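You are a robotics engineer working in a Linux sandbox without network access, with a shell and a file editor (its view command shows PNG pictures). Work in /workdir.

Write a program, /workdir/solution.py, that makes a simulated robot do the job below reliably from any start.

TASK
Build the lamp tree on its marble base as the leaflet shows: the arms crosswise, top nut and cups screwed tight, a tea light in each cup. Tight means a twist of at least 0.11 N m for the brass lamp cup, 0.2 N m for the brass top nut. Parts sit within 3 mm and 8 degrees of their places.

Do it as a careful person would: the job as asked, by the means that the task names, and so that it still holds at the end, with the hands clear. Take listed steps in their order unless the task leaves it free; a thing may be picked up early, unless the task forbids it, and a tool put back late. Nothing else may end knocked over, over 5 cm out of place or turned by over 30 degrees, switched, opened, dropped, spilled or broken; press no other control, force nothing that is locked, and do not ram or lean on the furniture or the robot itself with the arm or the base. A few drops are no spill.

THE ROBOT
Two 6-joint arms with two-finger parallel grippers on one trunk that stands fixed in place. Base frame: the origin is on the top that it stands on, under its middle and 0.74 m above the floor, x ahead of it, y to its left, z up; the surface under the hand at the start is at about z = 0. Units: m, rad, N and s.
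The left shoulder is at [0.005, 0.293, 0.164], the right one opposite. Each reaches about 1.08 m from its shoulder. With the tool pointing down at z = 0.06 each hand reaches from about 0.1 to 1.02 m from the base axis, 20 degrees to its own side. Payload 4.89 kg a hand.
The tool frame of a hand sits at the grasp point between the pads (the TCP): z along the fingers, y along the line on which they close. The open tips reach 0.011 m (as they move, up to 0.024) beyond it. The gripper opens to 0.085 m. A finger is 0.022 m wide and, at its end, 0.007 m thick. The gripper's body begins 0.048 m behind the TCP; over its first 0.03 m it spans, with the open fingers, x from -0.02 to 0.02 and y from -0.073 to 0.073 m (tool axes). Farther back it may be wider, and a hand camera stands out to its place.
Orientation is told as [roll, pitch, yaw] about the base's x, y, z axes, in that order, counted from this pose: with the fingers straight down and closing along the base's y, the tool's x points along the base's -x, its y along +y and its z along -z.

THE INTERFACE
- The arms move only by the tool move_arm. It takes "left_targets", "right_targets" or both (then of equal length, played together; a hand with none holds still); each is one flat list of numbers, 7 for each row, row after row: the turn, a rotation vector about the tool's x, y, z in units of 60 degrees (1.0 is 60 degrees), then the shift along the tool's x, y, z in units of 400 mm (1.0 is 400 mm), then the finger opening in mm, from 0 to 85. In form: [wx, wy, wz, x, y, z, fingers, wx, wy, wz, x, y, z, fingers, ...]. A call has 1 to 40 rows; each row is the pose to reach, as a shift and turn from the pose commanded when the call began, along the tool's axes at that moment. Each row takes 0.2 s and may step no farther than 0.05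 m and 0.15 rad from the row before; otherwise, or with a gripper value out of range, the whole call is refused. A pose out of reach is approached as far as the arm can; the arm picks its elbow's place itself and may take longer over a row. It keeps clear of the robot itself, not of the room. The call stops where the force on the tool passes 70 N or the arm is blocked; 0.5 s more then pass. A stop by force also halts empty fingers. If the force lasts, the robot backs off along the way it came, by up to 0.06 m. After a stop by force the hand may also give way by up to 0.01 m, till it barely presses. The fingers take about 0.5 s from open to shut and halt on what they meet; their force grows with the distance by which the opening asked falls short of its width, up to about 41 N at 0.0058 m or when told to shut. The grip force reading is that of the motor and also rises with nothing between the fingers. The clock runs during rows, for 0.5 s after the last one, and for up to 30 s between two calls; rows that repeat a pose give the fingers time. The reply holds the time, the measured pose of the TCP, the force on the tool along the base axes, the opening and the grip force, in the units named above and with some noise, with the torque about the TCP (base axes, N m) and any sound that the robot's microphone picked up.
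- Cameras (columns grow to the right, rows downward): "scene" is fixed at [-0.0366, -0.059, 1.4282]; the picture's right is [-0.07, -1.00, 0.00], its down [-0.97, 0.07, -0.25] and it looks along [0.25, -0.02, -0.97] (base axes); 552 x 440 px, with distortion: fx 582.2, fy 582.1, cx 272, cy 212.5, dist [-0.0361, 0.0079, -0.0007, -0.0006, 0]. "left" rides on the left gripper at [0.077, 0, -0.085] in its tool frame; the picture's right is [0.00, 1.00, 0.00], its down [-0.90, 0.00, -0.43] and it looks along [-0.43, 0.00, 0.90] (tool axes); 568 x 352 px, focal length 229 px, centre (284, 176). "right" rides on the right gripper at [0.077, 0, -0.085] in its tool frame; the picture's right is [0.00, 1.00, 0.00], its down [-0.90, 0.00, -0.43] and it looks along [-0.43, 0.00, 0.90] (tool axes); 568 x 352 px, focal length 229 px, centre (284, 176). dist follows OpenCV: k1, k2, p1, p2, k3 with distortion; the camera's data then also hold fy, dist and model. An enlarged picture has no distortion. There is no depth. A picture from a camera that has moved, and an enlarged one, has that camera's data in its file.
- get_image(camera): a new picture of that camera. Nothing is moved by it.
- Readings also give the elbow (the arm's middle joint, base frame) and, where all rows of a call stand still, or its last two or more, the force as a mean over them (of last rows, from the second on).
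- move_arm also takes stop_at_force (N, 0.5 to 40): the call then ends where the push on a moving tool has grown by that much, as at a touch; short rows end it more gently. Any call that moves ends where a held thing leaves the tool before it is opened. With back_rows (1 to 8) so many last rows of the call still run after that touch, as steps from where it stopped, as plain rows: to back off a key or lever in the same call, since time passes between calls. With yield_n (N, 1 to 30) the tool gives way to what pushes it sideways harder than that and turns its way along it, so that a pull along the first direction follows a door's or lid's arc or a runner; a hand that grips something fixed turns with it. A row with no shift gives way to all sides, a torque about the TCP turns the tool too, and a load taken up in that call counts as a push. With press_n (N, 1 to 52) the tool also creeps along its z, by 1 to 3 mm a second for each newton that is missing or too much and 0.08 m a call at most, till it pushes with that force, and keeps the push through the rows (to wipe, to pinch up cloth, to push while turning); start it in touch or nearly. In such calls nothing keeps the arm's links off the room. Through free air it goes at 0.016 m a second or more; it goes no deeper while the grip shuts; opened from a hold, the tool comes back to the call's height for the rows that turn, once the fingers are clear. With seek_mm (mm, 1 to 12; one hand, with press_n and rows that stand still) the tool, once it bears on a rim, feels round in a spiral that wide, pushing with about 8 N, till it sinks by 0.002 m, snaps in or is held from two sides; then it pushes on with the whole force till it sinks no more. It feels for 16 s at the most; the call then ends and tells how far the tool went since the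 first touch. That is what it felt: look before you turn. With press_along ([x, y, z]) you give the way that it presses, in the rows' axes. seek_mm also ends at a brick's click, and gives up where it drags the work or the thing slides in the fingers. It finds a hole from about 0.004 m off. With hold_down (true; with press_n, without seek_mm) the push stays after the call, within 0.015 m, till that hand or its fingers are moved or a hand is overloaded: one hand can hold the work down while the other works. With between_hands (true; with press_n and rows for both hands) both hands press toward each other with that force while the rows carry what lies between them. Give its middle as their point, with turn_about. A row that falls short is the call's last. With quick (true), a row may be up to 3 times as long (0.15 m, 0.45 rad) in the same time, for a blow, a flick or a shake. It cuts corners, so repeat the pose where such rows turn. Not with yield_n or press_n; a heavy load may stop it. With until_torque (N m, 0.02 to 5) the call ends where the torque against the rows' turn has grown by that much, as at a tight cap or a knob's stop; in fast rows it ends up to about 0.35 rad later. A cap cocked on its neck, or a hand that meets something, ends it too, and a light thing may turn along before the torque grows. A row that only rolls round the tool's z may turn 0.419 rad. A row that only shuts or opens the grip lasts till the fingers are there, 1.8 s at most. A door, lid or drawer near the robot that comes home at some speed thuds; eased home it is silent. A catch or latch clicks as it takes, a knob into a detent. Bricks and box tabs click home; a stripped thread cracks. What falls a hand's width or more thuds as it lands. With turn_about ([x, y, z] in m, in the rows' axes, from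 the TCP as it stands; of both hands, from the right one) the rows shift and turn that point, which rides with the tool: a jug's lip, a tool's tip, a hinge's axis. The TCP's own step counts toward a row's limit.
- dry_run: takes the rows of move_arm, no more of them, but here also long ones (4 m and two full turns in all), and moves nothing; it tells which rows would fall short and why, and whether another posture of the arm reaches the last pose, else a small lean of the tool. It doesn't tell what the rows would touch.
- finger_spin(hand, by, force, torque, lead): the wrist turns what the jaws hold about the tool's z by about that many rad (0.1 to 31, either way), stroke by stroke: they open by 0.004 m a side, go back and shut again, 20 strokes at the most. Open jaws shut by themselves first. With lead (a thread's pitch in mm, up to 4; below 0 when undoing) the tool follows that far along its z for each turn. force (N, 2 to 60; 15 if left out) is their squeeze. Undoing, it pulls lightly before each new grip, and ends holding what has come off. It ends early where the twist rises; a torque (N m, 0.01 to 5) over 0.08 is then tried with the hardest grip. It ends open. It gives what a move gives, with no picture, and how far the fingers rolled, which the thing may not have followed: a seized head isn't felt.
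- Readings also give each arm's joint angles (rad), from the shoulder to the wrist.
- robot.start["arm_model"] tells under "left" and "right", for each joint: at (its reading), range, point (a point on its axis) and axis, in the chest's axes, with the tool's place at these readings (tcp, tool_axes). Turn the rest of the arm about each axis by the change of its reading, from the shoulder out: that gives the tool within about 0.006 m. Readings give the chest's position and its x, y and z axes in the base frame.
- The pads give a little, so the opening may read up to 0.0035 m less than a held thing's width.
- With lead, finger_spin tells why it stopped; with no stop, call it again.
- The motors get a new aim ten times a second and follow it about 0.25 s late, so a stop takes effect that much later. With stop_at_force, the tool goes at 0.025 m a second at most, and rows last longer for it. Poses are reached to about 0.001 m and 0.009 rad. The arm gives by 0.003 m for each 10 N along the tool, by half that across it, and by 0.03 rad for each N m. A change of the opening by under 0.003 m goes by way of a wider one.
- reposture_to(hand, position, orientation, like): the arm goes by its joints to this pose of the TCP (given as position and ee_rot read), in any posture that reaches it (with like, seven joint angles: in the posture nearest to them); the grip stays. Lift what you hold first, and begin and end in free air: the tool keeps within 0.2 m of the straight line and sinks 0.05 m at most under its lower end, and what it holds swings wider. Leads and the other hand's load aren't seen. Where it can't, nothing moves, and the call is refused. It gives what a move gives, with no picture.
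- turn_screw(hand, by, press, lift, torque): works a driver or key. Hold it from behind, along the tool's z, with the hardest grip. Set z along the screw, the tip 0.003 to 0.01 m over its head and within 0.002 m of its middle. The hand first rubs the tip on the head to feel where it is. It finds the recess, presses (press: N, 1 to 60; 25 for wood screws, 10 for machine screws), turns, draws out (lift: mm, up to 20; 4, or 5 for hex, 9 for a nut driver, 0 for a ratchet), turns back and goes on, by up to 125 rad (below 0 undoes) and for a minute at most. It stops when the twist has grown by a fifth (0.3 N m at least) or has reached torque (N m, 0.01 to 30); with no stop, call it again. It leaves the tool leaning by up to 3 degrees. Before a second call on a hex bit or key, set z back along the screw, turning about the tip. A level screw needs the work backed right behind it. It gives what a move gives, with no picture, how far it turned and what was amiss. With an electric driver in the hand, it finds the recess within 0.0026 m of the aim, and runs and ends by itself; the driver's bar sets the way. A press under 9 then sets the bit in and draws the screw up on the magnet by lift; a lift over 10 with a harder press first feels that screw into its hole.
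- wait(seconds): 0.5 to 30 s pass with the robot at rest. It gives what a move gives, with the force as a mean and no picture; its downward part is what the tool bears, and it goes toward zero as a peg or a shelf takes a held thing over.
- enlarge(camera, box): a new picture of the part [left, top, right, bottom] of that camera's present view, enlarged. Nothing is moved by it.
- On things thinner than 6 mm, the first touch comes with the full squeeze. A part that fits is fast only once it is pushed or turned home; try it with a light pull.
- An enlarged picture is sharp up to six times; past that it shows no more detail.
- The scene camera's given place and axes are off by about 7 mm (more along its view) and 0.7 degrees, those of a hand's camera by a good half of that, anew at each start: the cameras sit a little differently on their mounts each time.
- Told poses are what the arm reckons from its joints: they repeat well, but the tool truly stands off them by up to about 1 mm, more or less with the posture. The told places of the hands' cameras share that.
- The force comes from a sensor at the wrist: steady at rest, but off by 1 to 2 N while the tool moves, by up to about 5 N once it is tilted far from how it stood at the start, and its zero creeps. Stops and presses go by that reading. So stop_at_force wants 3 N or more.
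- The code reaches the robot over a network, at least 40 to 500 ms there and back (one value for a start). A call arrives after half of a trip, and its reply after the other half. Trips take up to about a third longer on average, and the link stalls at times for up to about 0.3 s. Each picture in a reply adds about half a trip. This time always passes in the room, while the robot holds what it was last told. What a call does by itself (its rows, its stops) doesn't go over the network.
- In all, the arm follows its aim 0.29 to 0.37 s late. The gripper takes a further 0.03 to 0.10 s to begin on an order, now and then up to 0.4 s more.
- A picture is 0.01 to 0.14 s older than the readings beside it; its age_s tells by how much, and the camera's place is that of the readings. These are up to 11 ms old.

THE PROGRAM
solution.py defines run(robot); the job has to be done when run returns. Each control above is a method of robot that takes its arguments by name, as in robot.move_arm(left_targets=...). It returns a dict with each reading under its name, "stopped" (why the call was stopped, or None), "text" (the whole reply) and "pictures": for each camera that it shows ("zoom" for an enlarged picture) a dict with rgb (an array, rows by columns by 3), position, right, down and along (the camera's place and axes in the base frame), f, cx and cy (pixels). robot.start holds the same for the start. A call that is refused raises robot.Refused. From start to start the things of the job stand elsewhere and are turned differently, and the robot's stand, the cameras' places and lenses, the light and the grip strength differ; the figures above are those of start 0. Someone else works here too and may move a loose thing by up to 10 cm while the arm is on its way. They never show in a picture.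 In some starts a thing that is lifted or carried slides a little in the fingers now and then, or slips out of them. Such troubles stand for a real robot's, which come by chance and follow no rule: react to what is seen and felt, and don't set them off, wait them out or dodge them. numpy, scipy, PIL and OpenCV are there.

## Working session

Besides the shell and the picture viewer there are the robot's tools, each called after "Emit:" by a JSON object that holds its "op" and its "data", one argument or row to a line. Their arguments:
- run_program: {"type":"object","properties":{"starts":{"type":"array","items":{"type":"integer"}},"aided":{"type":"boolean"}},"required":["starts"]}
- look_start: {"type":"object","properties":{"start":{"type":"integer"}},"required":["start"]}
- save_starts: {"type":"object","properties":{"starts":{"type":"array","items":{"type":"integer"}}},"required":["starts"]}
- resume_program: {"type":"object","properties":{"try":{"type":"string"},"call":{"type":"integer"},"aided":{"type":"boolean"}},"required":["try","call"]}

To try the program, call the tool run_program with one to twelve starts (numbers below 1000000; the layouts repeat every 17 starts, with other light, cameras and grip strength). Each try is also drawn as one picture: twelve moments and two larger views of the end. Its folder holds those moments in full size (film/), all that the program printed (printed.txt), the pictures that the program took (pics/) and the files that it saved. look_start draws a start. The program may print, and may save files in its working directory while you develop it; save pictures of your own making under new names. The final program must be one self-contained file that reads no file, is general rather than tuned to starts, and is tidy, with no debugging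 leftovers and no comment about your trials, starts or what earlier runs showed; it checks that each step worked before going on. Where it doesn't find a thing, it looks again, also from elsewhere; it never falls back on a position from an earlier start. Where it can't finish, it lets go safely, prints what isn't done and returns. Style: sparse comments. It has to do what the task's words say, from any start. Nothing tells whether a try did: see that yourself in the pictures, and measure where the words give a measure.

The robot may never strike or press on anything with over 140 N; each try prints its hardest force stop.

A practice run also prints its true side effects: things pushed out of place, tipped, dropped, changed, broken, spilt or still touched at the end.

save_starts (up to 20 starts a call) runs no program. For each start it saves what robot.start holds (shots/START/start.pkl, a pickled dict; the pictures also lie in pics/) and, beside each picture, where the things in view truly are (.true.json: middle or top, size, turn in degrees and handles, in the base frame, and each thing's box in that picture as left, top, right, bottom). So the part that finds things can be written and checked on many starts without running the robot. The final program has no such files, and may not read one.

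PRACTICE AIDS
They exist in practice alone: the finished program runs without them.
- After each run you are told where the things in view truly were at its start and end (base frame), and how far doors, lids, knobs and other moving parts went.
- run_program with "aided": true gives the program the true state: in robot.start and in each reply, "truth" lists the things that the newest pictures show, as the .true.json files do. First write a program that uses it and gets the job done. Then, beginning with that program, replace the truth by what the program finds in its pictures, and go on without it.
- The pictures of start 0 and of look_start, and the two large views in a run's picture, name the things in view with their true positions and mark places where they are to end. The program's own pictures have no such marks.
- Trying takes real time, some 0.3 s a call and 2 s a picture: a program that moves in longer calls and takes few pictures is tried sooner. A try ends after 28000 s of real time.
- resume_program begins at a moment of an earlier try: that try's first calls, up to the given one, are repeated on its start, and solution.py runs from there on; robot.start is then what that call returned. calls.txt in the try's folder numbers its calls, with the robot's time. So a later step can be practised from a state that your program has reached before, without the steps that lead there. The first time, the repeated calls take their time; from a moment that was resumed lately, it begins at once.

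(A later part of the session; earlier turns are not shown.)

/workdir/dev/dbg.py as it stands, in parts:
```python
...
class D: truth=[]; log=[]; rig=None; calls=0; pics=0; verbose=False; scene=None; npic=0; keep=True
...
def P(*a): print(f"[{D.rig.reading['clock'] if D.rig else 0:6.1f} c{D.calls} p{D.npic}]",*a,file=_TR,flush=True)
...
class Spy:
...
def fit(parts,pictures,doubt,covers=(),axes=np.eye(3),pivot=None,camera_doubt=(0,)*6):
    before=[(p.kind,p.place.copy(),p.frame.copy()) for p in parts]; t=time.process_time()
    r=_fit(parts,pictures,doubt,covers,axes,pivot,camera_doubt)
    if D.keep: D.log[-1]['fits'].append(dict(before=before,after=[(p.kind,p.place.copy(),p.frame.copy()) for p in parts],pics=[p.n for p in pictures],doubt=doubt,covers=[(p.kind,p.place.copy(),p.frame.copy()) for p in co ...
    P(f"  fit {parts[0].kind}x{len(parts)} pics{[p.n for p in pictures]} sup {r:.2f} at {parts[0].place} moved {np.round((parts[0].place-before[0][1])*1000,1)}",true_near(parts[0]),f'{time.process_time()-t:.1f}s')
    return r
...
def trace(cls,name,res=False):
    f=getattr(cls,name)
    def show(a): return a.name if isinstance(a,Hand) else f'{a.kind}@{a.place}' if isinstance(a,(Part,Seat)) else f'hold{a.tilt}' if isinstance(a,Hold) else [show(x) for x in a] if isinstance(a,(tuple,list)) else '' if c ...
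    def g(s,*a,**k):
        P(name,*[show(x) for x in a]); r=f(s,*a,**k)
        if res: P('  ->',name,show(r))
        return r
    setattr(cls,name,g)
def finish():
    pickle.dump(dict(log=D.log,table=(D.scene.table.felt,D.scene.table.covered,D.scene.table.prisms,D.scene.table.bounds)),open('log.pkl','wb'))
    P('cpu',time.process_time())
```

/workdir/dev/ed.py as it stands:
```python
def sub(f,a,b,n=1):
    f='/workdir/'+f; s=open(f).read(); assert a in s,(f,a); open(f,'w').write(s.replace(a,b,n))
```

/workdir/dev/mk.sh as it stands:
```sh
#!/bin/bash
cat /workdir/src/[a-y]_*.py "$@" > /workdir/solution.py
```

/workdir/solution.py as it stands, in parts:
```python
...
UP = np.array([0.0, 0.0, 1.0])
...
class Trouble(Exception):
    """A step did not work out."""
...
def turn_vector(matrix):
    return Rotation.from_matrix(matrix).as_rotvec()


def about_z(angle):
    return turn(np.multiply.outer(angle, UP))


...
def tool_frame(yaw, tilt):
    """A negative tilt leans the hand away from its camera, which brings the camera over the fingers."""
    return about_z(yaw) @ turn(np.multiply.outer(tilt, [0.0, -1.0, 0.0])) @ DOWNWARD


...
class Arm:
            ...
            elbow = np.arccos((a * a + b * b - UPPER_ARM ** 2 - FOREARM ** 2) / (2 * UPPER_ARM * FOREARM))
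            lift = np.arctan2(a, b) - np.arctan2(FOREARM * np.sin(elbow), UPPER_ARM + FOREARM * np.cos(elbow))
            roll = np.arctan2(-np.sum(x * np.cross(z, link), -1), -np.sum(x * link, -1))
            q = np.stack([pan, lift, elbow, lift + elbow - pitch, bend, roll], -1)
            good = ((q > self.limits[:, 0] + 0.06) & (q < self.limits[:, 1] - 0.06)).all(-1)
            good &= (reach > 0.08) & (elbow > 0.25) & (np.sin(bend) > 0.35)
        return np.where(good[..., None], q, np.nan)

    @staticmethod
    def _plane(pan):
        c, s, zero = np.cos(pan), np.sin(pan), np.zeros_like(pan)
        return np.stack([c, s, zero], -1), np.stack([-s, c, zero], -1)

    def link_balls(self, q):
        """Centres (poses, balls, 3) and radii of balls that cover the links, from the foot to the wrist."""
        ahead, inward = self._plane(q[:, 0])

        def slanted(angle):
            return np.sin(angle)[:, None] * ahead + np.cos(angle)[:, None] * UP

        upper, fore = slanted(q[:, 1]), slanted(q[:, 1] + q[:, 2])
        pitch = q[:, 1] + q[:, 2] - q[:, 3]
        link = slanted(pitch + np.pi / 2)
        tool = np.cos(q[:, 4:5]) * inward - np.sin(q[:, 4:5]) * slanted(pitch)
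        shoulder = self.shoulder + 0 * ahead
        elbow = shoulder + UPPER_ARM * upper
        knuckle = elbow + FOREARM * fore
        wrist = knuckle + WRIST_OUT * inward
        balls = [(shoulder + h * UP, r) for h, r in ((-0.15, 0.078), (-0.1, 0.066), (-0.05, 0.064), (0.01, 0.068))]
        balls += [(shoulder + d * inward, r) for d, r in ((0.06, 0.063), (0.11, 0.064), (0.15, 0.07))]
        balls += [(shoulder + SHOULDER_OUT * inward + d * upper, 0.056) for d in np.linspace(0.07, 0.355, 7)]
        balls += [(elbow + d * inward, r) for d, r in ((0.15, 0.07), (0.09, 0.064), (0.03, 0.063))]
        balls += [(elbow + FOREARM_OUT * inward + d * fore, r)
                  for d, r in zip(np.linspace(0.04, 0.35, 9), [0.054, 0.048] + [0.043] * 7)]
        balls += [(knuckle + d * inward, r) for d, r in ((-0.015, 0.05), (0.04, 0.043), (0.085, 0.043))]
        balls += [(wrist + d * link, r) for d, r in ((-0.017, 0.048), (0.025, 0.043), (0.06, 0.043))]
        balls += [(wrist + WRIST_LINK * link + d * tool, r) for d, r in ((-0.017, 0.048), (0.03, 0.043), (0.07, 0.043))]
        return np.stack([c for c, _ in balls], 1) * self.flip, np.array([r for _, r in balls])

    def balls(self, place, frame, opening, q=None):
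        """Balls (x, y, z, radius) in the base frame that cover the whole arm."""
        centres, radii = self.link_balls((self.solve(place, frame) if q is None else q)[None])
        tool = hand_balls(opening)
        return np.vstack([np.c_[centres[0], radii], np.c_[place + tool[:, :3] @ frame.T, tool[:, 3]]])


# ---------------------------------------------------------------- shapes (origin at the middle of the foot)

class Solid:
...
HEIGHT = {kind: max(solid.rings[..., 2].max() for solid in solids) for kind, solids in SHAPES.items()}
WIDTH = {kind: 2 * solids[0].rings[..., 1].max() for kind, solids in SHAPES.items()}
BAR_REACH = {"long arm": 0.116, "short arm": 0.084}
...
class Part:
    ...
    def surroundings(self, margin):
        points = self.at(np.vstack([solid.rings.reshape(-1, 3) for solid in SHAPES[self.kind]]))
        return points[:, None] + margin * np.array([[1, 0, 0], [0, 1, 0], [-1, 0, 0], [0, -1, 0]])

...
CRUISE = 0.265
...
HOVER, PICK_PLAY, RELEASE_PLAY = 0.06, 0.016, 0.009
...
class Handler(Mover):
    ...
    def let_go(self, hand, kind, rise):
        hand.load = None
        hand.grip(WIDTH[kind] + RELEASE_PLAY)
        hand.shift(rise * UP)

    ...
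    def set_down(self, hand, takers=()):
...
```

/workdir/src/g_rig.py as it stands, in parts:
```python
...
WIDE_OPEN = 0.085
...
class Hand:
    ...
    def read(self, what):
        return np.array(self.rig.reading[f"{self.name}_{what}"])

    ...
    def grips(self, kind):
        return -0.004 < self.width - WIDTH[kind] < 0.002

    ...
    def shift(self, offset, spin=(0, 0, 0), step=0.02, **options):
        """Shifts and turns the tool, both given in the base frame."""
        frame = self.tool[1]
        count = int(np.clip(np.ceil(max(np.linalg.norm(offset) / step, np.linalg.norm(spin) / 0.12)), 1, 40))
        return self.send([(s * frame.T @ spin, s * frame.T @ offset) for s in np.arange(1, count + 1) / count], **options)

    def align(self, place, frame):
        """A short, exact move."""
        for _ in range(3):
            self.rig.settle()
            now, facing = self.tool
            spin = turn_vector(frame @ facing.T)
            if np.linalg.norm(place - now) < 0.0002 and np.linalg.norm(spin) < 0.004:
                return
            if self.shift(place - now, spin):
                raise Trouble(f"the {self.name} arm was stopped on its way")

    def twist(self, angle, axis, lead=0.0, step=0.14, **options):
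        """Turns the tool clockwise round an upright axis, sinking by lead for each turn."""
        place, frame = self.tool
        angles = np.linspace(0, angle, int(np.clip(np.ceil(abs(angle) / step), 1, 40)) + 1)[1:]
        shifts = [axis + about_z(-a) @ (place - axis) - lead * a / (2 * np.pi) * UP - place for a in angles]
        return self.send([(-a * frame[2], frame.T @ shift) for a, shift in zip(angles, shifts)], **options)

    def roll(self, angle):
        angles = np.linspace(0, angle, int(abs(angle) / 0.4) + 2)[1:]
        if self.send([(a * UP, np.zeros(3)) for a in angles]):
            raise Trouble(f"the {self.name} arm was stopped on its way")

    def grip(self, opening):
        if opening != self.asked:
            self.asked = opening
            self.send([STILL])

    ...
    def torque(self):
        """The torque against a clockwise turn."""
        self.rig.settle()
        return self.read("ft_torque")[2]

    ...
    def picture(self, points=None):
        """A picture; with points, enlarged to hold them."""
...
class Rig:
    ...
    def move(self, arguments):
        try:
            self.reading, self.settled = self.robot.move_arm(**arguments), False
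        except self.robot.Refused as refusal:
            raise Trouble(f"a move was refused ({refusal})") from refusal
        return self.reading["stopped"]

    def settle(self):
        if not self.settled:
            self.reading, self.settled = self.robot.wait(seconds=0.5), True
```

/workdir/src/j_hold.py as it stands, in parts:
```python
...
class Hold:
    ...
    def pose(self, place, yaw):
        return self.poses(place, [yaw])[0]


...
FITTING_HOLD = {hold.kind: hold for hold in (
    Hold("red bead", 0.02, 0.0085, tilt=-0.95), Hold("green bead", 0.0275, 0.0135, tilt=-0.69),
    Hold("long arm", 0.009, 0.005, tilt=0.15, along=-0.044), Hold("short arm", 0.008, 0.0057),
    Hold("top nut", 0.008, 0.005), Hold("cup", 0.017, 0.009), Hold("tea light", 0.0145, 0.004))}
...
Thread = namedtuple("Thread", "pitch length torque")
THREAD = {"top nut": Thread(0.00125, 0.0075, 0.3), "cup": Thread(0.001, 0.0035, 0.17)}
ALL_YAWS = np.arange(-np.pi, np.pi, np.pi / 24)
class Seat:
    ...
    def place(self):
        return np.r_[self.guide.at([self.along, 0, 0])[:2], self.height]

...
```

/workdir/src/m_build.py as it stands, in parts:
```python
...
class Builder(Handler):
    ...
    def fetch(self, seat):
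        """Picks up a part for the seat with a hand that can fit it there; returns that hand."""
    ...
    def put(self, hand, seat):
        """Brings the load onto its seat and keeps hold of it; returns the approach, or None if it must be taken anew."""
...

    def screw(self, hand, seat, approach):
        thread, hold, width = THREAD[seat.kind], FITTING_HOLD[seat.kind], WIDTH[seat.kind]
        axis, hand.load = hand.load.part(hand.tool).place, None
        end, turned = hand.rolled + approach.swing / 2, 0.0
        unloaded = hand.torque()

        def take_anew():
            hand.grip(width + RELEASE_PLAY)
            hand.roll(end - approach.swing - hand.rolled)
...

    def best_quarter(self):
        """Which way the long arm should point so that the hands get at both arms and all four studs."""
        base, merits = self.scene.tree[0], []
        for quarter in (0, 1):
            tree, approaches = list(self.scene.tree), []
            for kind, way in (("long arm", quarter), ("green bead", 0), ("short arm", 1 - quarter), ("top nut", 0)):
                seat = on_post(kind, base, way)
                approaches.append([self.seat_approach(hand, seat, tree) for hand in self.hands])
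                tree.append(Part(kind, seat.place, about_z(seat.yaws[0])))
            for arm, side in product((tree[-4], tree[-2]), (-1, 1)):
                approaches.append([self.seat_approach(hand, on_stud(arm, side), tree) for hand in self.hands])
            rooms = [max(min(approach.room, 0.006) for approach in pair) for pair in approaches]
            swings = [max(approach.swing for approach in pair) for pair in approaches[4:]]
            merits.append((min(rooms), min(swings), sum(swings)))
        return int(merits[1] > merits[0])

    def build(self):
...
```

```bash
cd /workdir && cat > /tmp/e.py <<'EOF'
exec(open('/workdir/dev/ed.py').read())
sub('src/g_rig.py','''        """A short, exact move."""
        for _ in range(3):
            self.rig.settle()
            now, facing = self.tool
            spin = turn_vector(frame @ facing.T)
            if np.linalg.norm(place - now) < 0.0002 and np.linalg.norm(spin) < 0.004:
                return
''','''        """A short move, as exact as the arm's smallest steps allow."""
        for _ in range(3):
            self.rig.settle()
            now, facing = self.tool
            spin = turn_vector(frame @ facing.T)
            if abs(place - now).max() < 0.00065 and abs(spin).max() < 0.006:
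                return
''')
s=open('src/m_build.py').read()
a=s.index('    def screw(self'); b=s.index('    def best_quarter')
s=s[:a]+'''    @staticmethod
    def tighten(hand, thread, axis, end):
        """A slow stroke with the hardest grip; returns whether the twist got high enough."""
        unloaded = hand.torque()
        hand.grip(0.0)
        end = min(end, hand.rolled + 0.8)
        for _ in range(8):
            lacking = thread.torque - (hand.torque() - unloaded)
            if lacking <= 0 or hand.rolled > end - 0.03:
                break
            hand.twist(end - hand.rolled, axis, step=0.02, until_torque=max(lacking, 0.06))
        return hand.torque() - unloaded >= thread.torque - 0.04

    def screw(self, hand, seat, approach):
        """Turns the part down its thread, stroke by stroke, until it is tight."""
        thread, hold, width = THREAD[seat.kind], FITTING_HOLD[seat.kind], WIDTH[seat.kind]
        axis, hand.load = np.r_[hand.load.part(hand.tool).place[:2], seat.height], None
        end, yaw = hand.rolled + approach.swing / 2, approach.yaw + approach.swing / 2
        turns, snug = 0.0, False
        while turns < thread.length / thread.pitch + 3:
            before = hand.rolled
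            if not snug:
                snug = hand.twist(end - before, axis, thread.pitch, until_torque=0.12) or turns > thread.length / thread.pitch + 1
            elif self.tighten(hand, thread, axis, end):
                return turns + (hand.rolled - before) / (2 * np.pi)
            else:
                snug = False
            turns += (hand.rolled - before) / (2 * np.pi)
            hand.grip(width + RELEASE_PLAY)
            hand.roll(end - approach.swing - hand.rolled)
            hand.align(hold.pose(axis, yaw)[:3], tool_frame(yaw, 0.0))
            if not snug:
                hand.grip(width - 0.0035)
        raise Trouble(f"the {seat.kind} turns without getting tight")

    def seated(self, hand, seat, yaw):
        """The part as the camera shows it on its seat, or None."""
        part = Part(seat.kind, seat.place, about_z(yaw))
        zoom = hand.picture(part.surroundings(0.012))
        support = fit([part], [zoom], [0.001, 0.001, 0.005, 0, 0, 0.04 * (seat.kind in BAR_REACH)], self.scene.tree)
        part.place[2] = seat.height
        return part

    def get_clear(self):
        """After a mishap: lifts the hands straight out of where they are."""
        for hand in self.hands:
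            if hand.load and not hand.grips(hand.load.kind):
                self.scene.last_seen[hand.load.kind] = hand.load.part(hand.tool).place * [1, 1, 0]
                hand.load = None
            if not hand.load and hand.asked < hand.width + 0.002:
                hand.grip(min(hand.width + RELEASE_PLAY, WIDE_OPEN))
            if hand.pose[2] < CRUISE - 0.01:
                hand.shift((CRUISE - hand.pose[2]) * UP, step=0.005, stop_at_force=10)

    def install(self, seat):
        for attempt in range(6):
            try:
                hand = next((hand for hand in self.hands if hand.load), None) or self.fetch(seat)
                approach = self.put(hand, seat)
                if approach is None:
                    self.set_down(hand, self.hands)
                    continue
                if seat.kind in THREAD:
                    self.screw(hand, seat, approach)
                yaw = hand.pose[3]
                self.let_go(hand, seat.kind, max(seat.depth, HEIGHT[seat.kind]) + 0.03)
                seat.part = self.seated(hand, seat, yaw)
                self.scene.tree.append(seat.part)
                return seat.part
            except Trouble as trouble:
                print(f"{trouble}; trying again")
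                self.get_clear()
        raise Trouble(f"the {seat.kind} could not be fitted")

'''+s[b:]
open('src/m_build.py','w').write(s)
sub('src/j_hold.py','"top nut": Thread(0.00125, 0.0075, 0.3), "cup": Thread(0.001, 0.0035, 0.17)','"top nut": Thread(0.00125, 0.0075, 0.32), "cup": Thread(0.001, 0.0035, 0.26)')
EOF
python /tmp/e.py
cat > dev/r2.py <<'EOF'
for n in ('calibrate','search'): trace(Mover,n)
for n in ('pick','inspect','free_spot','set_down','bring_nearer'): trace(Handler,n,True)
for n in ('install','aim','screw','best_quarter'): trace(Builder,n,True)
def loud(cls,name,static=False):
    f=getattr(cls,name)
    def g(s,hand,*a,**k):
        P('>>',name); old=D.verbose; D.verbose=hand.name
        try: return f(hand,*a,**k) if static else f(s,hand,*a,**k)
        finally: D.verbose=old
    setattr(cls,name,g)
loud(Handler,'lower'); loud(Builder,'tighten',True)
def dump_truth(tag):
    r=D.rig.robot.get_image(camera='scene')
    for t in r.get('truth',[]): P('   T',tag,t['name'],t['centre'],'tilt',t['tilt'],'yaw',t['yaw'])
_gc=Builder.get_clear
def gc(s):
    P('TROUBLE',traceback.format_exc().strip().split('\n')[-1],[(h.name,h.pose,h.width) for h in s.hands]); _gc(s); dump_truth('after')
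Builder.get_clear=gc
def run(robot):
    m=Builder(Spy(robot))
    try: m.build(); print('done')
    except Exception: P(traceback.format_exc()); print(traceback.format_exc()[-300:])
    finish()
EOF
dev/mk.sh dev/dbg.py dev/r2.py && python -c "
import ast;ast.parse(open('solution.py').read())"; df -h /workdir | tail -1; du -sh runs
```

```text
/dev/vda        252G  2.3G   79G   3% /
872M	runs
```

Emit:
{"op": "run_program", "data": {
  "starts": [0,1,2,3,4,5,6,7],
  "aided": true
}}

```text
start 0: the program ran to its end; ended at 260 s after 195 calls; force stops 0; side effects: lamp bead high is still touched; picture: runs/017_start0/film.png
truly, at the start (base frame, m): marble lamp base middle [0.24, 0.041, 0.084], turned 9.0 degrees; red bead middle [0.455, -0.113, 0.02], turned -78.0 degrees; long lamp arm middle [0.466, 0.266, 0.012], turned -96.0 degrees; tea light middle [0.325, -0.443, 0.009], turned -79.0 degrees; tea light middle [0.291, -0.11, 0.009], turned -174.0 degrees; green bead middle [0.407, 0.076, 0.028], turned 136.0 degrees; short lamp arm middle [0.33, 0.224, 0.012], turned 8.0 degrees; tea light middle [0.531, -0.337, 0.009], turned 42.0 degrees; tea light middle [0.413, -0.194, 0.009], turned 24.0 degrees; brass lamp cup middle [0.408, -0.399, 0.012], turned 79.0 degrees; brass lamp cup middle [0.273, -0.2, 0.012], turned 55.0 degrees; brass lamp cup middle [0.297, -0.286, 0.012], turned 93.0 degrees; brass lamp cup middle [0.404, -0.026, 0.012], turned 145.0 degrees; brass top nut middle [0.493, 0.067, 0.023], turned -28.0 degrees; lamp tree leaflet middle [0.635, 0.0, 0.133], turned -90.0 degrees
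truly, at the end (base frame, m): marble lamp base middle [0.24, 0.041, 0.084], turned 9.0 degrees; red bead middle [0.24, 0.04, 0.052], turned -78.0 degrees; long lamp arm middle [0.24, 0.041, 0.084], turned -81.0 degrees; tea light middle [0.325, -0.443, 0.009], turned -79.0 degrees; tea light middle [0.291, -0.11, 0.009], turned -174.0 degrees; green bead middle [0.24, -0.104, 0.268], turned 158.0 degrees; short lamp arm middle [0.33, 0.224, 0.012], turned 8.0 degrees; tea light middle [0.531, -0.337, 0.009], turned 42.0 degrees; tea light middle [0.413, -0.194, 0.009], turned 24.0 degrees; brass lamp cup middle [0.408, -0.399, 0.012], turned 79.0 degrees; brass lamp cup middle [0.273, -0.2, 0.012], turned 55.0 degrees; brass lamp cup middle [0.297, -0.286, 0.012], turned 93.0 degrees; brass lamp cup middle [0.404, -0.026, 0.012], turned 145.0 degrees; brass top nut middle [0.493, 0.067, 0.023], turned -28.0 degrees; lamp tree leaflet middle [0.635, 0.0, 0.133], turned -90.0 degrees
the place of the green bead can't be seen; trying again
the place of the green bead can't be seen; trying again
the place of the green bead can't be seen; trying again
the place of the green bead can't be seen; trying again
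the place of the green bead can't be seen; trying again
the place of the green bead can't be seen; trying again
^^^^^^
  File "solution.py", line 1749, in g
    P(name,*[show(x) for x in a]); r=f(s,*a,**k)
                                     ~^^^^^^^^^^
  File "solution.py", line 1654, in install
    raise Trouble(f"the {seat.kind} could not be fitted")
<run_path>.Trouble: the green bead could not be fitted

start 1: the program ran to its end; ended at 8069 s after 5576 calls; force stops 0; side effects: lamp cup is still touched; picture: runs/017_start1/film.png
truly, at the start (base frame, m): marble lamp base middle [0.301, -0.02, 0.084], turned -96.0 degrees; red bead middle [0.139, 0.029, 0.02], turned -112.0 degrees; long lamp arm middle [0.453, 0.25, 0.012], turned -76.0 degrees; tea light middle [0.232, -0.402, 0.009], turned 67.0 degrees; tea light middle [0.445, -0.087, 0.009], turned -162.0 degrees; green bead middle [0.351, 0.141, 0.028], turned -21.0 degrees; short lamp arm middle [0.266, 0.233, 0.012], turned -110.0 degrees; tea light middle [0.457, -0.187, 0.009], turned 4.0 degrees; tea light middle [0.255, -0.308, 0.009], turned 85.0 degrees; brass lamp cup middle [0.337, -0.152, 0.012], turned -27.0 degrees; brass lamp cup middle [0.35, -0.228, 0.012], turned 75.0 degrees; brass lamp cup middle [0.099, -0.145, 0.012], turned -132.0 degrees; brass lamp cup middle [0.18, -0.188, 0.012], turned -25.0 degrees; brass top nut middle [0.228, 0.092, 0.023], turned 157.0 degrees; lamp tree leaflet middle [0.626, -0.002, 0.133], turned -89.0 degrees
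truly, at the end (base frame, m): marble lamp base middle [0.309, 0.005, 0.084], turned -111.0 degrees; red bead middle [0.309, 0.005, 0.052], turned -129.0 degrees; long lamp arm middle [0.309, 0.005, 0.083], turned -115.0 degrees; tea light middle [0.232, -0.402, 0.009], turned 67.0 degrees; tea light middle [0.445, -0.087, 0.009], turned -162.0 degrees; green bead middle [0.309, 0.005, 0.114], turned -39.0 degrees; short lamp arm middle [0.309, 0.005, 0.153], turned 158.0 degrees; tea light middle [0.457, -0.187, 0.009], turned 4.0 degrees; tea light middle [0.255, -0.308, 0.009], turned 85.0 degrees; brass lamp cup middle [0.351, 0.096, 0.099], turned -95.0 degrees; brass lamp cup middle [0.4, 0.076, 0.246], turned 4.0 degrees; brass lamp cup middle [0.099, -0.145, 0.012], turned -132.0 degrees; brass lamp cup middle [0.18, -0.188, 0.012], turned -25.0 degrees; brass top nut middle [0.309, 0.005, 0.18], turned 116.0 degrees; lamp tree leaflet middle [0.626, -0.002, 0.133], turned -89.0 degrees
the top nut slipped out of the fingers; trying again
the cup turns without getting tight; trying again
the place of the cup was not found; trying again
the place of the cup was not found; trying again
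the place of the cup was not found; trying again
the place of the cup was not found; trying again
the place of the cup was not found; trying again
^^^^^^^^^^^^^
  File "solution.py", line 1749, in g
    P(name,*[show(x) for x in a]); r=f(s,*a,**k)
                                     ~^^^^^^^^^^
  File "solution.py", line 1654, in install
    raise Trouble(f"the {seat.kind} could not be fitted")
<run_path>.Trouble: the cup could not be fitted

start 2: the program ran to its end; ended at 1959 s after 1099 calls; force stops 0; side effects: none; picture: runs/017_start2/film.png
truly, at the start (base frame, m): marble lamp base middle [0.325, 0.099, 0.084], turned 84.0 degrees; red bead middle [0.226, 0.249, 0.02], turned -152.0 degrees; long lamp arm middle [0.484, 0.169, 0.012], turned 80.0 degrees; tea light middle [0.411, -0.132, 0.009], turned 49.0 degrees; tea light middle [0.206, -0.375, 0.009], turned -154.0 degrees; green bead middle [0.161, 0.115, 0.028], turned 15.0 degrees; short lamp arm middle [0.406, 0.379, 0.012], turned 6.0 degrees; tea light middle [0.463, -0.353, 0.009], turned 35.0 degrees; tea light middle [0.355, -0.012, 0.009], turned -17.0 degrees; brass lamp cup middle [0.251, -0.287, 0.012], turned -111.0 degrees; brass lamp cup middle [0.263, -0.033, 0.012], turned 146.0 degrees; brass lamp cup middle [0.314, -0.146, 0.012], turned 90.0 degrees; brass lamp cup middle [0.42, -0.215, 0.012], turned -95.0 degrees; brass top nut middle [0.306, 0.223, 0.023], turned 140.0 degrees; lamp tree leaflet middle [0.634, 0.001, 0.133], turned -90.0 degrees; painted pine box middle [0.423, 0.5, 0.013], turned -88.0 degrees
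truly, at the end (base frame, m): marble lamp base middle [0.325, 0.099, 0.084], turned 84.0 degrees; red bead middle [0.324, 0.098, 0.052], turned -154.0 degrees; long lamp arm middle [0.325, 0.099, 0.083], turned 81.0 degrees; tea light middle [0.411, -0.132, 0.009], turned 49.0 degrees; tea light middle [0.206, -0.375, 0.009], turned -154.0 degrees; green bead middle [0.324, 0.099, 0.114], turned 6.0 degrees; short lamp arm middle [0.325, 0.099, 0.153], turned -11.0 degrees; tea light middle [0.355, -0.012, 0.009], turned -17.0 degrees; brass lamp cup middle [0.251, -0.287, 0.012], turned -111.0 degrees; brass lamp cup middle [0.263, -0.033, 0.012], turned 146.0 degrees; brass lamp cup middle [0.314, -0.146, 0.012], turned 90.0 degrees; brass lamp cup middle [0.42, -0.215, 0.012], turned -95.0 degrees; brass top nut middle [0.325, 0.099, 0.18], turned -151.0 degrees
truly, parts that move: painted swivel lid turns from 0 (shut) to 135 (open) degrees: 130 at the start, 130 to 130 on the way, 130 at the end
the green bead jammed on its way down; trying again
the green bead jammed on its way down; trying again
the top nut slipped out of the fingers; trying again
the top nut turns without getting tight; trying again
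no top nut was found; trying again
no top nut was found; trying again
no top nut was found; trying again
no top nut was found; trying again
^^^^^^^^^
  File "solution.py", line 1749, in g
    P(name,*[show(x) for x in a]); r=f(s,*a,**k)
                                     ~^^^^^^^^^^
  File "solution.py", line 1654, in install
    raise Trouble(f"the {seat.kind} could not be fitted")
<run_path>.Trouble: the top nut could not be fitted

start 3: the program ran to its end; ended at 161 s after 98 calls; force stops 0; side effects: lamp bead low is still touched; picture: runs/017_start3/film.png
truly, at the start (base frame, m): marble lamp base middle [0.37, -0.012, 0.084], turned -85.0 degrees; red bead middle [0.244, 0.389, 0.02], turned 87.0 degrees; long lamp arm middle [0.449, 0.276, 0.012], turned -83.0 degrees; tea light middle [0.21, -0.029, 0.009], turned -54.0 degrees; tea light middle [0.449, -0.219, 0.009], turned -62.0 degrees; green bead middle [0.139, 0.147, 0.028], turned 142.0 degrees; short lamp arm middle [0.323, 0.312, 0.012], turned -109.0 degrees; tea light middle [0.434, -0.128, 0.009], turned -2.0 degrees; tea light middle [0.087, -0.266, 0.009], turned -129.0 degrees; brass lamp cup middle [0.241, -0.169, 0.012], turned -104.0 degrees; brass lamp cup middle [0.337, -0.14, 0.012], turned 40.0 degrees; brass lamp cup middle [0.302, -0.337, 0.012], turned 154.0 degrees; brass lamp cup middle [0.487, 0.004, 0.012], turned 17.0 degrees; brass top nut middle [0.312, 0.107, 0.023], turned 44.0 degrees; lamp tree leaflet middle [0.635, 0.0, 0.133], turned -90.0 degrees; painted pine box middle [0.423, 0.5, 0.013], turned -88.0 degrees
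truly, at the end (base frame, m): marble lamp base middle [0.37, -0.012, 0.084], turned -85.0 degrees; red bead middle [0.244, 0.388, 0.258], turned 87.0 degrees; long lamp arm middle [0.449, 0.276, 0.012], turned -83.0 degrees; tea light middle [0.21, -0.029, 0.009], turned -54.0 degrees; tea light middle [0.449, -0.219, 0.009], turned -62.0 degrees; green bead middle [0.139, 0.147, 0.028], turned 142.0 degrees; short lamp arm middle [0.323, 0.312, 0.012], turned -109.0 degrees; tea light middle [0.434, -0.128, 0.009], turned -2.0 degrees; tea light middle [0.087, -0.266, 0.009], turned -129.0 degrees; brass lamp cup middle [0.241, -0.169, 0.012], turned -104.0 degrees; brass lamp cup middle [0.337, -0.14, 0.012], turned 40.0 degrees; brass lamp cup middle [0.302, -0.337, 0.012], turned 154.0 degrees; brass lamp cup middle [0.487, 0.004, 0.012], turned 17.0 degrees; brass top nut middle [0.312, 0.107, 0.023], turned 44.0 degrees; yellow pot middle [0.255, 0.463, 0.009], turned -90.0 degrees; red pot middle [0.323, 0.455, 0.009], turned -90.0 degrees
truly, parts that move: painted swivel lid turns from 0 (shut) to 135 (open) degrees: 130 at the start, 130 to 130 on the way, 130 at the end
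the marble base can't be seen; trying again
the marble base can't be seen; trying again
the marble base can't be seen; trying again
the marble base can't be seen; trying again
the marble base can't be seen; trying again
the marble base can't be seen; trying again
^^^^^^^^
  File "solution.py", line 1749, in g
    P(name,*[show(x) for x in a]); r=f(s,*a,**k)
                                     ~^^^^^^^^^^
  File "solution.py", line 1654, in install
    raise Trouble(f"the {seat.kind} could not be fitted")
<run_path>.Trouble: the red bead could not be fitted

start 4: the program ran to its end; ended at 7723 s after 5568 calls; force stops 0; side effects: lamp cup is still touched; picture: runs/017_start4/film.png
truly, at the start (base frame, m): marble lamp base middle [0.183, -0.039, 0.084], turned 167.0 degrees; red bead middle [0.392, 0.095, 0.02], turned 93.0 degrees; long lamp arm middle [0.479, 0.16, 0.012], turned -87.0 degrees; tea light middle [0.316, -0.261, 0.009], turned -171.0 degrees; tea light middle [0.137, -0.247, 0.009], turned -142.0 degrees; green bead middle [0.244, 0.153, 0.028], turned -100.0 degrees; short lamp arm middle [0.363, 0.243, 0.012], turned -98.0 degrees; tea light middle [0.303, -0.096, 0.009], turned 42.0 degrees; tea light middle [0.415, -0.28, 0.009], turned 95.0 degrees; brass lamp cup middle [0.4, -0.06, 0.012], turned 95.0 degrees; brass lamp cup middle [0.598, -0.292, 0.012], turned 68.0 degrees; brass lamp cup middle [0.321, 0.025, 0.012], turned 86.0 degrees; brass lamp cup middle [0.348, -0.366, 0.012], turned 141.0 degrees; brass top nut middle [0.121, 0.16, 0.023], turned 27.0 degrees; lamp tree leaflet middle [0.635, 0.0, 0.133], turned -90.0 degrees
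truly, at the end (base frame, m): marble lamp base middle [0.199, -0.021, 0.084], turned 156.0 degrees; red bead middle [0.199, -0.021, 0.052], turned 80.0 degrees; long lamp arm middle [0.199, -0.021, 0.083], turned -118.0 degrees; tea light middle [0.316, -0.261, 0.009], turned -171.0 degrees; tea light middle [0.137, -0.247, 0.009], turned -142.0 degrees; green bead middle [0.198, -0.021, 0.114], turned -112.0 degrees; short lamp arm middle [0.199, -0.021, 0.153], turned -21.0 degrees; tea light middle [0.303, -0.096, 0.009], turned 42.0 degrees; tea light middle [0.415, -0.28, 0.009], turned 95.0 degrees; brass lamp cup middle [0.48, -0.117, 0.012], turned 87.0 degrees; brass lamp cup middle [0.152, -0.109, 0.099], turned 14.0 degrees; brass lamp cup middle [0.246, 0.067, 0.099], turned 43.0 degrees; brass lamp cup middle [0.288, 0.044, 0.244], turned -27.0 degrees; brass top nut middle [0.199, -0.021, 0.18], turned 99.0 degrees; lamp tree leaflet middle [0.635, 0.0, 0.133], turned -90.0 degrees
the cup turns without getting tight; trying again
the place of the cup was not found; trying again
the place of the cup was not found; trying again
the place of the cup was not found; trying again
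the place of the cup was not found; trying again
the place of the cup was not found; trying again
the place of the cup was not found; trying again
^^^^^^^^^^^^^
  File "solution.py", line 1749, in g
    P(name,*[show(x) for x in a]); r=f(s,*a,**k)
                                     ~^^^^^^^^^^
  File "solution.py", line 1654, in install
    raise Trouble(f"the {seat.kind} could not be fitted")
<run_path>.Trouble: the cup could not be fitted

start 5: the program ran to its end; ended at 117 s after 81 calls; force stops 0; side effects: none; picture: runs/017_start5/film.png
truly, at the start (base frame, m): marble lamp base middle [0.278, 0.026, 0.084], turned 91.0 degrees; red bead middle [0.146, 0.096, 0.02], turned 6.0 degrees; long lamp arm middle [0.447, 0.188, 0.012], turned 98.0 degrees; tea light middle [0.082, -0.095, 0.009], turned -25.0 degrees; tea light middle [0.18, -0.236, 0.009], turned -104.0 degrees; green bead middle [0.397, -0.072, 0.028], turned 120.0 degrees; short lamp arm middle [0.36, 0.243, 0.012], turned 87.0 degrees; tea light middle [0.449, -0.288, 0.009], turned 37.0 degrees; tea light middle [0.228, -0.125, 0.009], turned 81.0 degrees; brass lamp cup middle [0.368, -0.286, 0.012], turned 166.0 degrees; brass lamp cup middle [0.595, -0.338, 0.012], turned -69.0 degrees; brass lamp cup middle [0.351, -0.149, 0.012], turned 129.0 degrees; brass lamp cup middle [0.254, -0.209, 0.012], turned -81.0 degrees; brass top nut middle [0.294, 0.297, 0.023], turned -116.0 degrees; lamp tree leaflet middle [0.632, -0.001, 0.133], turned -89.0 degrees
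truly, at the end (base frame, m): marble lamp base middle [0.278, 0.026, 0.084], turned 91.0 degrees; red bead middle [0.146, 0.096, 0.02], turned 6.0 degrees; long lamp arm middle [0.447, 0.188, 0.012], turned 98.0 degrees; tea light middle [0.082, -0.095, 0.009], turned -25.0 degrees; tea light middle [0.18, -0.236, 0.009], turned -104.0 degrees; green bead middle [0.397, -0.072, 0.028], turned 120.0 degrees; short lamp arm middle [0.36, 0.243, 0.012], turned 87.0 degrees; tea light middle [0.449, -0.288, 0.009], turned 37.0 degrees; tea light middle [0.228, -0.125, 0.009], turned 81.0 degrees; brass lamp cup middle [0.368, -0.286, 0.012], turned 166.0 degrees; brass lamp cup middle [0.595, -0.338, 0.012], turned -69.0 degrees; brass lamp cup middle [0.351, -0.149, 0.012], turned 129.0 degrees; brass lamp cup middle [0.254, -0.209, 0.012], turned -81.0 degrees; brass top nut middle [0.294, 0.297, 0.023], turned -116.0 degrees
the right arm has no clear way; trying again
the right arm has no clear way; trying again
the right arm has no clear way; trying again
the right arm has no clear way; trying again
the right arm has no clear way; trying again
the right arm has no clear way; trying again
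^^^^^^^^
  File "solution.py", line 1749, in g
    P(name,*[show(x) for x in a]); r=f(s,*a,**k)
                                     ~^^^^^^^^^^
  File "solution.py", line 1654, in install
    raise Trouble(f"the {seat.kind} could not be fitted")
<run_path>.Trouble: the red bead could not be fitted

start 6: the program ran to its end; ended at 1360 s after 778 calls; force stops 0; side effects: none; picture: runs/017_start6/film.png
truly, at the start (base frame, m): marble lamp base middle [0.347, 0.045, 0.084], turned 76.0 degrees; red bead middle [0.331, -0.115, 0.02], turned -108.0 degrees; long lamp arm middle [0.418, 0.307, 0.012], turned 92.0 degrees; tea light middle [0.337, -0.359, 0.009], turned -117.0 degrees; tea light middle [0.215, -0.102, 0.009], turned -43.0 degrees; green bead middle [0.193, 0.254, 0.028], turned 68.0 degrees; short lamp arm middle [0.329, 0.237, 0.012], turned 67.0 degrees; tea light middle [0.137, -0.197, 0.009], turned 172.0 degrees; tea light middle [0.357, -0.217, 0.009], turned 124.0 degrees; brass lamp cup middle [0.222, -0.182, 0.012], turned 165.0 degrees; brass lamp cup middle [0.221, -0.35, 0.012], turned 61.0 degrees; brass lamp cup middle [0.201, 0.106, 0.012], turned -144.0 degrees; brass lamp cup middle [0.276, -0.259, 0.012], turned 147.0 degrees; brass top nut middle [0.222, 0.168, 0.023], turned 90.0 degrees; lamp tree leaflet middle [0.585, 0.0, 0.133], turned -90.0 degrees
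truly, at the end (base frame, m): marble lamp base middle [0.347, 0.046, 0.084], turned 76.0 degrees; red bead middle [0.347, 0.046, 0.052], turned -110.0 degrees; long lamp arm middle [0.347, 0.046, 0.083], turned 74.0 degrees; tea light middle [0.337, -0.359, 0.009], turned -117.0 degrees; tea light middle [0.215, -0.102, 0.009], turned -43.0 degrees; green bead middle [0.347, 0.046, 0.114], turned 64.0 degrees; short lamp arm middle [0.347, 0.046, 0.153], turned -19.0 degrees; tea light middle [0.137, -0.197, 0.009], turned 172.0 degrees; tea light middle [0.357, -0.217, 0.009], turned 124.0 degrees; brass lamp cup middle [0.222, -0.182, 0.012], turned 165.0 degrees; brass lamp cup middle [0.221, -0.35, 0.012], turned 61.0 degrees; brass lamp cup middle [0.201, 0.106, 0.012], turned -144.0 degrees; brass lamp cup middle [0.276, -0.259, 0.012], turned 147.0 degrees; brass top nut middle [0.347, 0.046, 0.18], turned 26.0 degrees; red gift tray middle [0.288, 0.77, 0.008], turned -90.0 degrees; painted pine box middle [0.373, 0.985, 0.013], turned -88.0 degrees
truly, parts that move: painted swivel lid turns from 0 (shut) to 135 (open) degrees: 130 at the start, 130 to 130 on the way, 130 at the end
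the top nut turns without getting tight; trying again
no top nut was found; trying again
no top nut was found; trying again
no top nut was found; trying again
no top nut was found; trying again
no top nut was found; trying again
^^^^^^^^^
  File "solution.py", line 1749, in g
    P(name,*[show(x) for x in a]); r=f(s,*a,**k)
                                     ~^^^^^^^^^^
  File "solution.py", line 1654, in install
    raise Trouble(f"the {seat.kind} could not be fitted")
<run_path>.Trouble: the top nut could not be fitted

start 7: the program ran to its end; ended at 940 s after 551 calls; force stops 0; side effects: none; picture: runs/017_start7/film.png
truly, at the start (base frame, m): marble lamp base middle [0.256, -0.063, 0.084], turned 79.0 degrees; red bead middle [0.184, 0.127, 0.02], turned 4.0 degrees; long lamp arm middle [0.289, 0.311, 0.012], turned 10.0 degrees; tea light middle [0.271, -0.205, 0.009], turned -126.0 degrees; green bead middle [0.282, 0.132, 0.028], turned -100.0 degrees; short lamp arm middle [0.357, 0.143, 0.012], turned 93.0 degrees; tea light middle [0.396, -0.13, 0.009], turned -53.0 degrees; tea light middle [0.332, -0.282, 0.009], turned 81.0 degrees; brass lamp cup middle [0.479, -0.052, 0.012], turned -150.0 degrees; brass lamp cup middle [0.226, -0.307, 0.012], turned 44.0 degrees; brass lamp cup middle [0.373, -0.044, 0.012], turned -2.0 degrees; brass lamp cup middle [0.366, -0.47, 0.012], turned -24.0 degrees; brass top nut middle [0.487, 0.22, 0.023], turned 63.0 degrees; lamp tree leaflet middle [0.635, -0.05, 0.133], turned -90.0 degrees
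truly, at the end (base frame, m): marble lamp base middle [0.256, -0.063, 0.084], turned 79.0 degrees; red bead middle [0.256, -0.063, 0.052], turned 25.0 degrees; long lamp arm middle [0.256, -0.063, 0.083], turned 77.0 degrees; tea light middle [0.106, -0.279, 0.009], turned 143.0 degrees; tea light middle [0.271, -0.205, 0.009], turned -126.0 degrees; green bead middle [0.256, -0.063, 0.114], turned -103.0 degrees; short lamp arm middle [0.256, -0.063, 0.153], turned 164.0 degrees; tea light middle [0.396, -0.13, 0.009], turned -53.0 degrees; tea light middle [0.332, -0.282, 0.009], turned 81.0 degrees; brass lamp cup middle [0.479, -0.052, 0.012], turned -150.0 degrees; brass lamp cup middle [0.226, -0.307, 0.012], turned 44.0 degrees; brass lamp cup middle [0.373, -0.044, 0.012], turned -2.0 degrees; brass lamp cup middle [0.366, -0.47, 0.012], turned -24.0 degrees; brass top nut middle [0.256, -0.063, 0.18], turned -59.0 degrees; red gift tray middle [0.338, 0.72, 0.008], turned -90.0 degrees; painted swivel lid middle [0.422, 0.539, 0.03], turned to 130.0 degrees (shut 0.0, open 135.0)
truly, parts that move: painted swivel lid turns from 0 (shut) to 135 (open) degrees: 130 at the start, 130 to 130 on the way, 130 at the end
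the top nut turns without getting tight; trying again
no top nut was found; trying again
                                ~~~~~~~~~~^^^^^^^^^
  File "solution.py", line 1769, in dump_truth
    for t in r.get('truth',[]): P('   T',tag,t['name'],t['centre'],'tilt',t['tilt'],'yaw',t['yaw'])
                                                                          ~^^^^^^^^
KeyError: 'tilt'
```

```bash
cd /workdir; grep -n -A48 "^\[.*\] screw" runs/017_start6/trace.txt | cut -c1-250 | sed 's/stopped in row/sir/; s/the commanded pose.*//' | head -70
```

```text
204:[ 399.1 c268 p60] screw left top nut@[0.3466 0.0456 0.157 ] [np.float64(0.009), np.float64(-0.0), np.float64(4.712)]
205-[ 536.6 c327 p60]    mv left 34 {'until_torque': 0.12} [0.3469, 0.0456, 0.1839] [-0.003, 0.007, -0.117] F [-1.1, -0.3, 0.5] T [-0.01, 0.04, -0.14] w 0.0265 13.6 | sir 19 (left hand): the torque grew by the amount asked; the commanded p
206-[ 546.1 c330 p60] >> tighten
207-[ 546.1 c331 p60]    mv left 1 {} [0.3469, 0.0454, 0.1837] [0.009, 0.0, 2.358] F [-1.2, -1.3, 1.6] T [0.02, 0.02, -0.02] w 0.0268 33.4 | None | 
208-[ 547.4 c332 p60]    wt [0.3469, 0.0454, 0.1837] [0.009, 0.0, 2.358] F [-1.1, -1.4, 1.9] T [0.03, 0.06, -0.04] w 0.0268 32.8
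209-[ 548.6 c333 p60]    mv left 40 {'until_torque': np.float64(0.35)} [0.3468, 0.0453, 0.1837] [0.003, -0.004, 2.002] F [0.5, -0.7, 0.9] T [0.1, 0.09, -0.12] w 0.0265 32.9 | sir 19 (left hand): the torque grew by the amount asked; the com
210-[ 555.9 c334 p60]    wt [0.3468, 0.0453, 0.1836] [0.005, -0.003, 2.009] F [-0.3, -0.5, 1.5] T [0.14, -0.21, -0.04] w 0.0265 32.8
211-[ 557.2 c335 p60]    mv left 23 {'until_torque': np.float64(0.35)} [0.3466, 0.0455, 0.1835] [0.0, -0.005, 1.559] F [0.3, 0.2, 0.7] T [-0.02, 0.09, 0.27] w 0.0265 33.1 | None | 
212-[ 563.9 c336 p60]    wt [0.3466, 0.0455, 0.1835] [0.0, -0.005, 1.555] F [1.2, -0.4, 1.0] T [-0.06, 0.01, 0.22] w 0.0265 33.1
213-[ 593.1 c352 p60]    mv left 34 {'until_torque': 0.12} [0.3463, 0.0459, 0.1842] [0.0, -0.002, 2.298] F [0.2, -0.2, 1.4] T [0.08, 0.02, -0.05] w 0.0268 13.5 | sir 3 (left hand): the torque grew by the amount asked; 
214-[ 597.9 c355 p60] >> tighten
215-[ 597.9 c356 p60]    mv left 1 {} [0.3463, 0.0459, 0.1843] [0.0, -0.002, 2.36] F [0.2, -0.6, 0.7] T [0.22, -0.05, -0.06] w 0.0265 32.6 | None | 
216-[ 599.2 c357 p60]    wt [0.3463, 0.0459, 0.1842] [0.0, -0.002, 2.36] F [0.3, 0.1, 1.4] T [-0.04, 0.2, 0.11] w 0.0265 32.7
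217-[ 600.5 c358 p60]    mv left 40 {'until_torque': np.float64(0.2)} [0.3463, 0.0459, 0.1842] [0.0, -0.001, 2.344] F [-0.3, 0.4, 1.4] T [-0.01, -0.05, -0.24] w 0.0265 33.0 | sir 3 (left hand): the torque grew by the amount asked; the comm
218-[ 601.6 c359 p60]    wt [0.3463, 0.0459, 0.1842] [0.0, -0.002, 2.355] F [-0.4, 0.0, 1.3] T [-0.16, 0.08, 0.0] w 0.0265 33.2
219-[ 602.9 c360 p60]    mv left 40 {'until_torque': np.float64(0.31)} [0.3463, 0.0459, 0.1842] [0.0, -0.001, 2.327] F [0.3, -0.3, 0.9] T [0.1, 0.01, -0.17] w 0.0268 33.0 | sir 3 (left hand): the torque grew by the amount asked; the comman
220-[ 604.3 c361 p60]    wt [0.3463, 0.0459, 0.1842] [0.002, -0.002, 2.332] F [0.7, -0.1, 1.3] T [-0.08, 0.25, 0.03] w 0.0268 32.9
221-[ 605.5 c362 p60]    mv left 39 {'until_torque': np.float64(0.28)} [0.3463, 0.0459, 0.1842] [0.0, -0.002, 2.32] F [-0.3, 0.3, 1.3] T [-0.02, -0.05, -0.15] w 0.0268 32.5 | sir 3 (left hand): the torque grew by the amount asked; the comm
222-[ 606.8 c363 p60]    wt [0.3463, 0.0459, 0.1841] [0.002, -0.002, 2.325] F [0.2, 0.2, 1.0] T [-0.15, 0.18, 0.04] w 0.0268 32.4
223-[ 608.0 c364 p60]    mv left 39 {'until_torque': np.float64(0.27)} [0.3463, 0.0459, 0.1841] [0.002, -0.002, 2.314] F [0.5, 0.4, 2.0] T [-0.03, 0.06, -0.15] w 0.0268 32.1 | sir 3 (left hand): the torque grew by the amount asked; the com
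224-[ 609.3 c365 p60]    wt [0.3463, 0.0459, 0.1841] [0.002, -0.002, 2.32] F [0.1, 0.1, 1.6] T [-0.02, 0.12, 0.07] w 0.0268 33.3
225-[ 610.5 c366 p60]    mv left 39 {'until_torque': np.float64(0.24)} [0.3463, 0.0459, 0.1841] [0.001, -0.002, 2.309] F [0.3, -0.3, 1.3] T [0.06, 0.01, -0.14] w 0.0268 32.7 | sir 3 (left hand): the torque grew by the amount asked; the com
226-[ 611.8 c367 p60]    wt [0.3463, 0.0459, 0.1841] [0.002, -0.002, 2.314] F [-0.1, 0.9, 1.7] T [0.03, -0.05, 0.03] w 0.0268 32.7
227-[ 613.0 c368 p60]    mv left 38 {'until_torque': np.float64(0.28)} [0.3463, 0.0459, 0.184] [0.002, -0.002, 2.299] F [1.0, -0.4, 0.3] T [0.08, 0.13, -0.11] w 0.0268 32.5 | sir 4 (left hand): the torque grew by the amount asked; the comm
228-[ 614.4 c369 p60]    wt [0.3463, 0.0459, 0.184] [0.002, -0.002, 2.304] F [0.1, -0.1, 0.7] T [0.04, 0.0, -0.08] w 0.0268 32.5
229-[ 615.6 c370 p60]    mv left 38 {'until_torque': np.float64(0.39)} [0.3467, 0.0463, 0.1838] [0.0, -0.002, 1.564] F [-0.2, 0.2, 1.9] T [-0.01, -0.02, 0.15] w 0.0265 32.8 | None | 
230-[ 626.5 c371 p60]    wt [0.3467, 0.0463, 0.1838] [0.0, -0.002, 1.562] F [-0.7, 0.9, 2.5] T [0.02, 0.04, 0.05] w 0.0265 33.1
231-[ 652.7 c381 p60] >> tighten
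232-[ 652.7 c382 p60]    mv left 1 {} [0.3466, 0.0456, 0.1838] [0.004, 0.0, 2.358] F [-1.8, -2.5, 1.9] T [0.22, 0.01, 0.04] w 0.0265 32.7 | None | 
233-[ 653.9 c383 p60]    wt [0.3466, 0.0456, 0.1838] [0.004, 0.0, 2.358] F [-1.5, -2.3, 2.3] T [0.16, 0.1, 0.07] w 0.0265 32.7
234-[ 655.2 c384 p60]    mv left 40 {'until_torque': np.float64(0.22999999999999998)} [0.3466, 0.0455, 0.1838] [0.004, 0.001, 2.307] F [0.4, -0.2, 1.4] T [-0.07, 0.26, -0.04] w 0.0265 33.2 | sir 4 (left hand): the torque grew by the amount
235-[ 657.0 c385 p60]    wt [0.3466, 0.0455, 0.1838] [0.004, 0.0, 2.309] F [0.2, -0.8, 0.8] T [-0.02, 0.19, 0.01] w 0.0265 32.4
236-[ 658.3 c386 p60]    mv left 38 {'until_torque': np.float64(0.29000000000000004)} [0.3466, 0.0455, 0.1838] [0.002, 0.0, 2.283] F [-0.3, -0.7, 1.1] T [0.15, -0.12, -0.19] w 0.0268 32.8 | sir 3 (left hand): the torque grew by the amount 
237-[ 659.7 c387 p60]    wt [0.3466, 0.0455, 0.1837] [0.004, 0.0, 2.29] F [0.3, 0.5, 2.2] T [0.1, 0.04, 0.07] w 0.0268 32.7
238-[ 660.9 c388 p60]    mv left 37 {'until_torque': np.float64(0.22999999999999998)} [0.3466, 0.0455, 0.1837] [0.002, 0.0, 2.278] F [0.5, -0.4, 1.6] T [0.09, 0.04, -0.17] w 0.0268 32.9 | sir 3 (left hand): the torque grew by the amount as
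239-[ 662.1 c389 p60]    wt [0.3466, 0.0455, 0.1837] [0.003, 0.0, 2.283] F [-0.4, -0.3, 0.7] T [0.01, -0.08, -0.13] w 0.0268 32.5
240-[ 663.4 c390 p60]    mv left 37 {'until_torque': np.float64(0.43)} [0.3465, 0.0455, 0.1835] [0.0, 0.0, 1.564] F [0.2, -0.3, 1.1] T [0.03, -0.05, 0.1] w 0.0268 33.0 | None | 
241-[ 672.9 c391 p60]    wt [0.3465, 0.0455, 0.1835] [0.0, 0.0, 1.562] F [1.0, -0.7, 0.8] T [0.02, 0.12, 0.04] w 0.0268 33.3
242-[ 681.6 c398 p60]    mv left 34 {'until_torque': 0.12} [0.3465, 0.0457, 0.1843] [-0.001, 0.0, 1.854] F [0.4, -0.6, 1.2] T [0.12, 0.05, -0.07] w 0.0268 13.3 | sir 5 (left hand): the torque grew by the amount asked; 
243-[ 687.6 c401 p60] >> tighten
244-[ 687.6 c402 p60]    mv left 1 {} [0.3465, 0.0456, 0.1843] [-0.002, 0.0, 2.358] F [-0.2, -1.0, 1.2] T [-0.03, 0.07, -0.05] w 0.0268 32.8 | None | 
245-[ 688.9 c403 p60]    wt [0.3465, 0.0456, 0.1843] [-0.002, 0.0, 2.358] F [-0.3, -1.3, 1.3] T [0.19, -0.11, -0.14] w 0.0268 32.3
246-[ 690.2 c404 p60]    mv left 40 {'until_torque': np.float64(0.45)} [0.3466, 0.0458, 0.1841] [0.0, 0.003, 1.562] F [0.2, 0.2, 0.8] T [-0.03, 0.06, 0.1] w 0.0268 33.2 | None | 
247-[ 703.5 c405 p60]    wt [0.3466, 0.0458, 0.1841] [0.0, 0.003, 1.56] F [-0.6, 0.1, 1.3] T [0.12, -0.1, 0.0] w 0.0268 32.5
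248-[ 709.9 c410 p60]    mv left 34 {'until_torque': 0.12} [0.3465, 0.0458, 0.1837] [0.002, 0.009, -2.133] F [-0.4, -0.7, 1.3] T [0.14, -0.02, -0.07] w 0.0268 12.8 | sir 34 (left hand): the torque grew by the amount asked; the commanded po
249-[ 730.0 c415 p60] >> tighten
250-[ 730.0 c416 p60]    mv left 1 {} [0.3465, 0.046, 0.1847] [0.005, 0.0, 2.36] F [-0.6, -1.2, 0.6] T [-0.05, 0.07, -0.16] w 0.0268 32.7 | None | 
251-[ 731.3 c417 p60]    wt [0.3465, 0.0459, 0.1846] [0.004, 0.0, 2.36] F [-0.2, -1.2, 0.4] T [-0.04, 0.22, -0.03] w 0.0268 33.0
252-[ 732.6 c418 p60]    mv left 40 {'until_torque': np.float64(0.34)} [0.3466, 0.0458, 0.1846] [0.002, 0.0, 2.189] F [0.6, -1.3, 1.1] T [0.19, -0.11, 0.01] w 0.0268 32.9 | sir 10 (left hand): the torque grew by the amount asked; the comma
```

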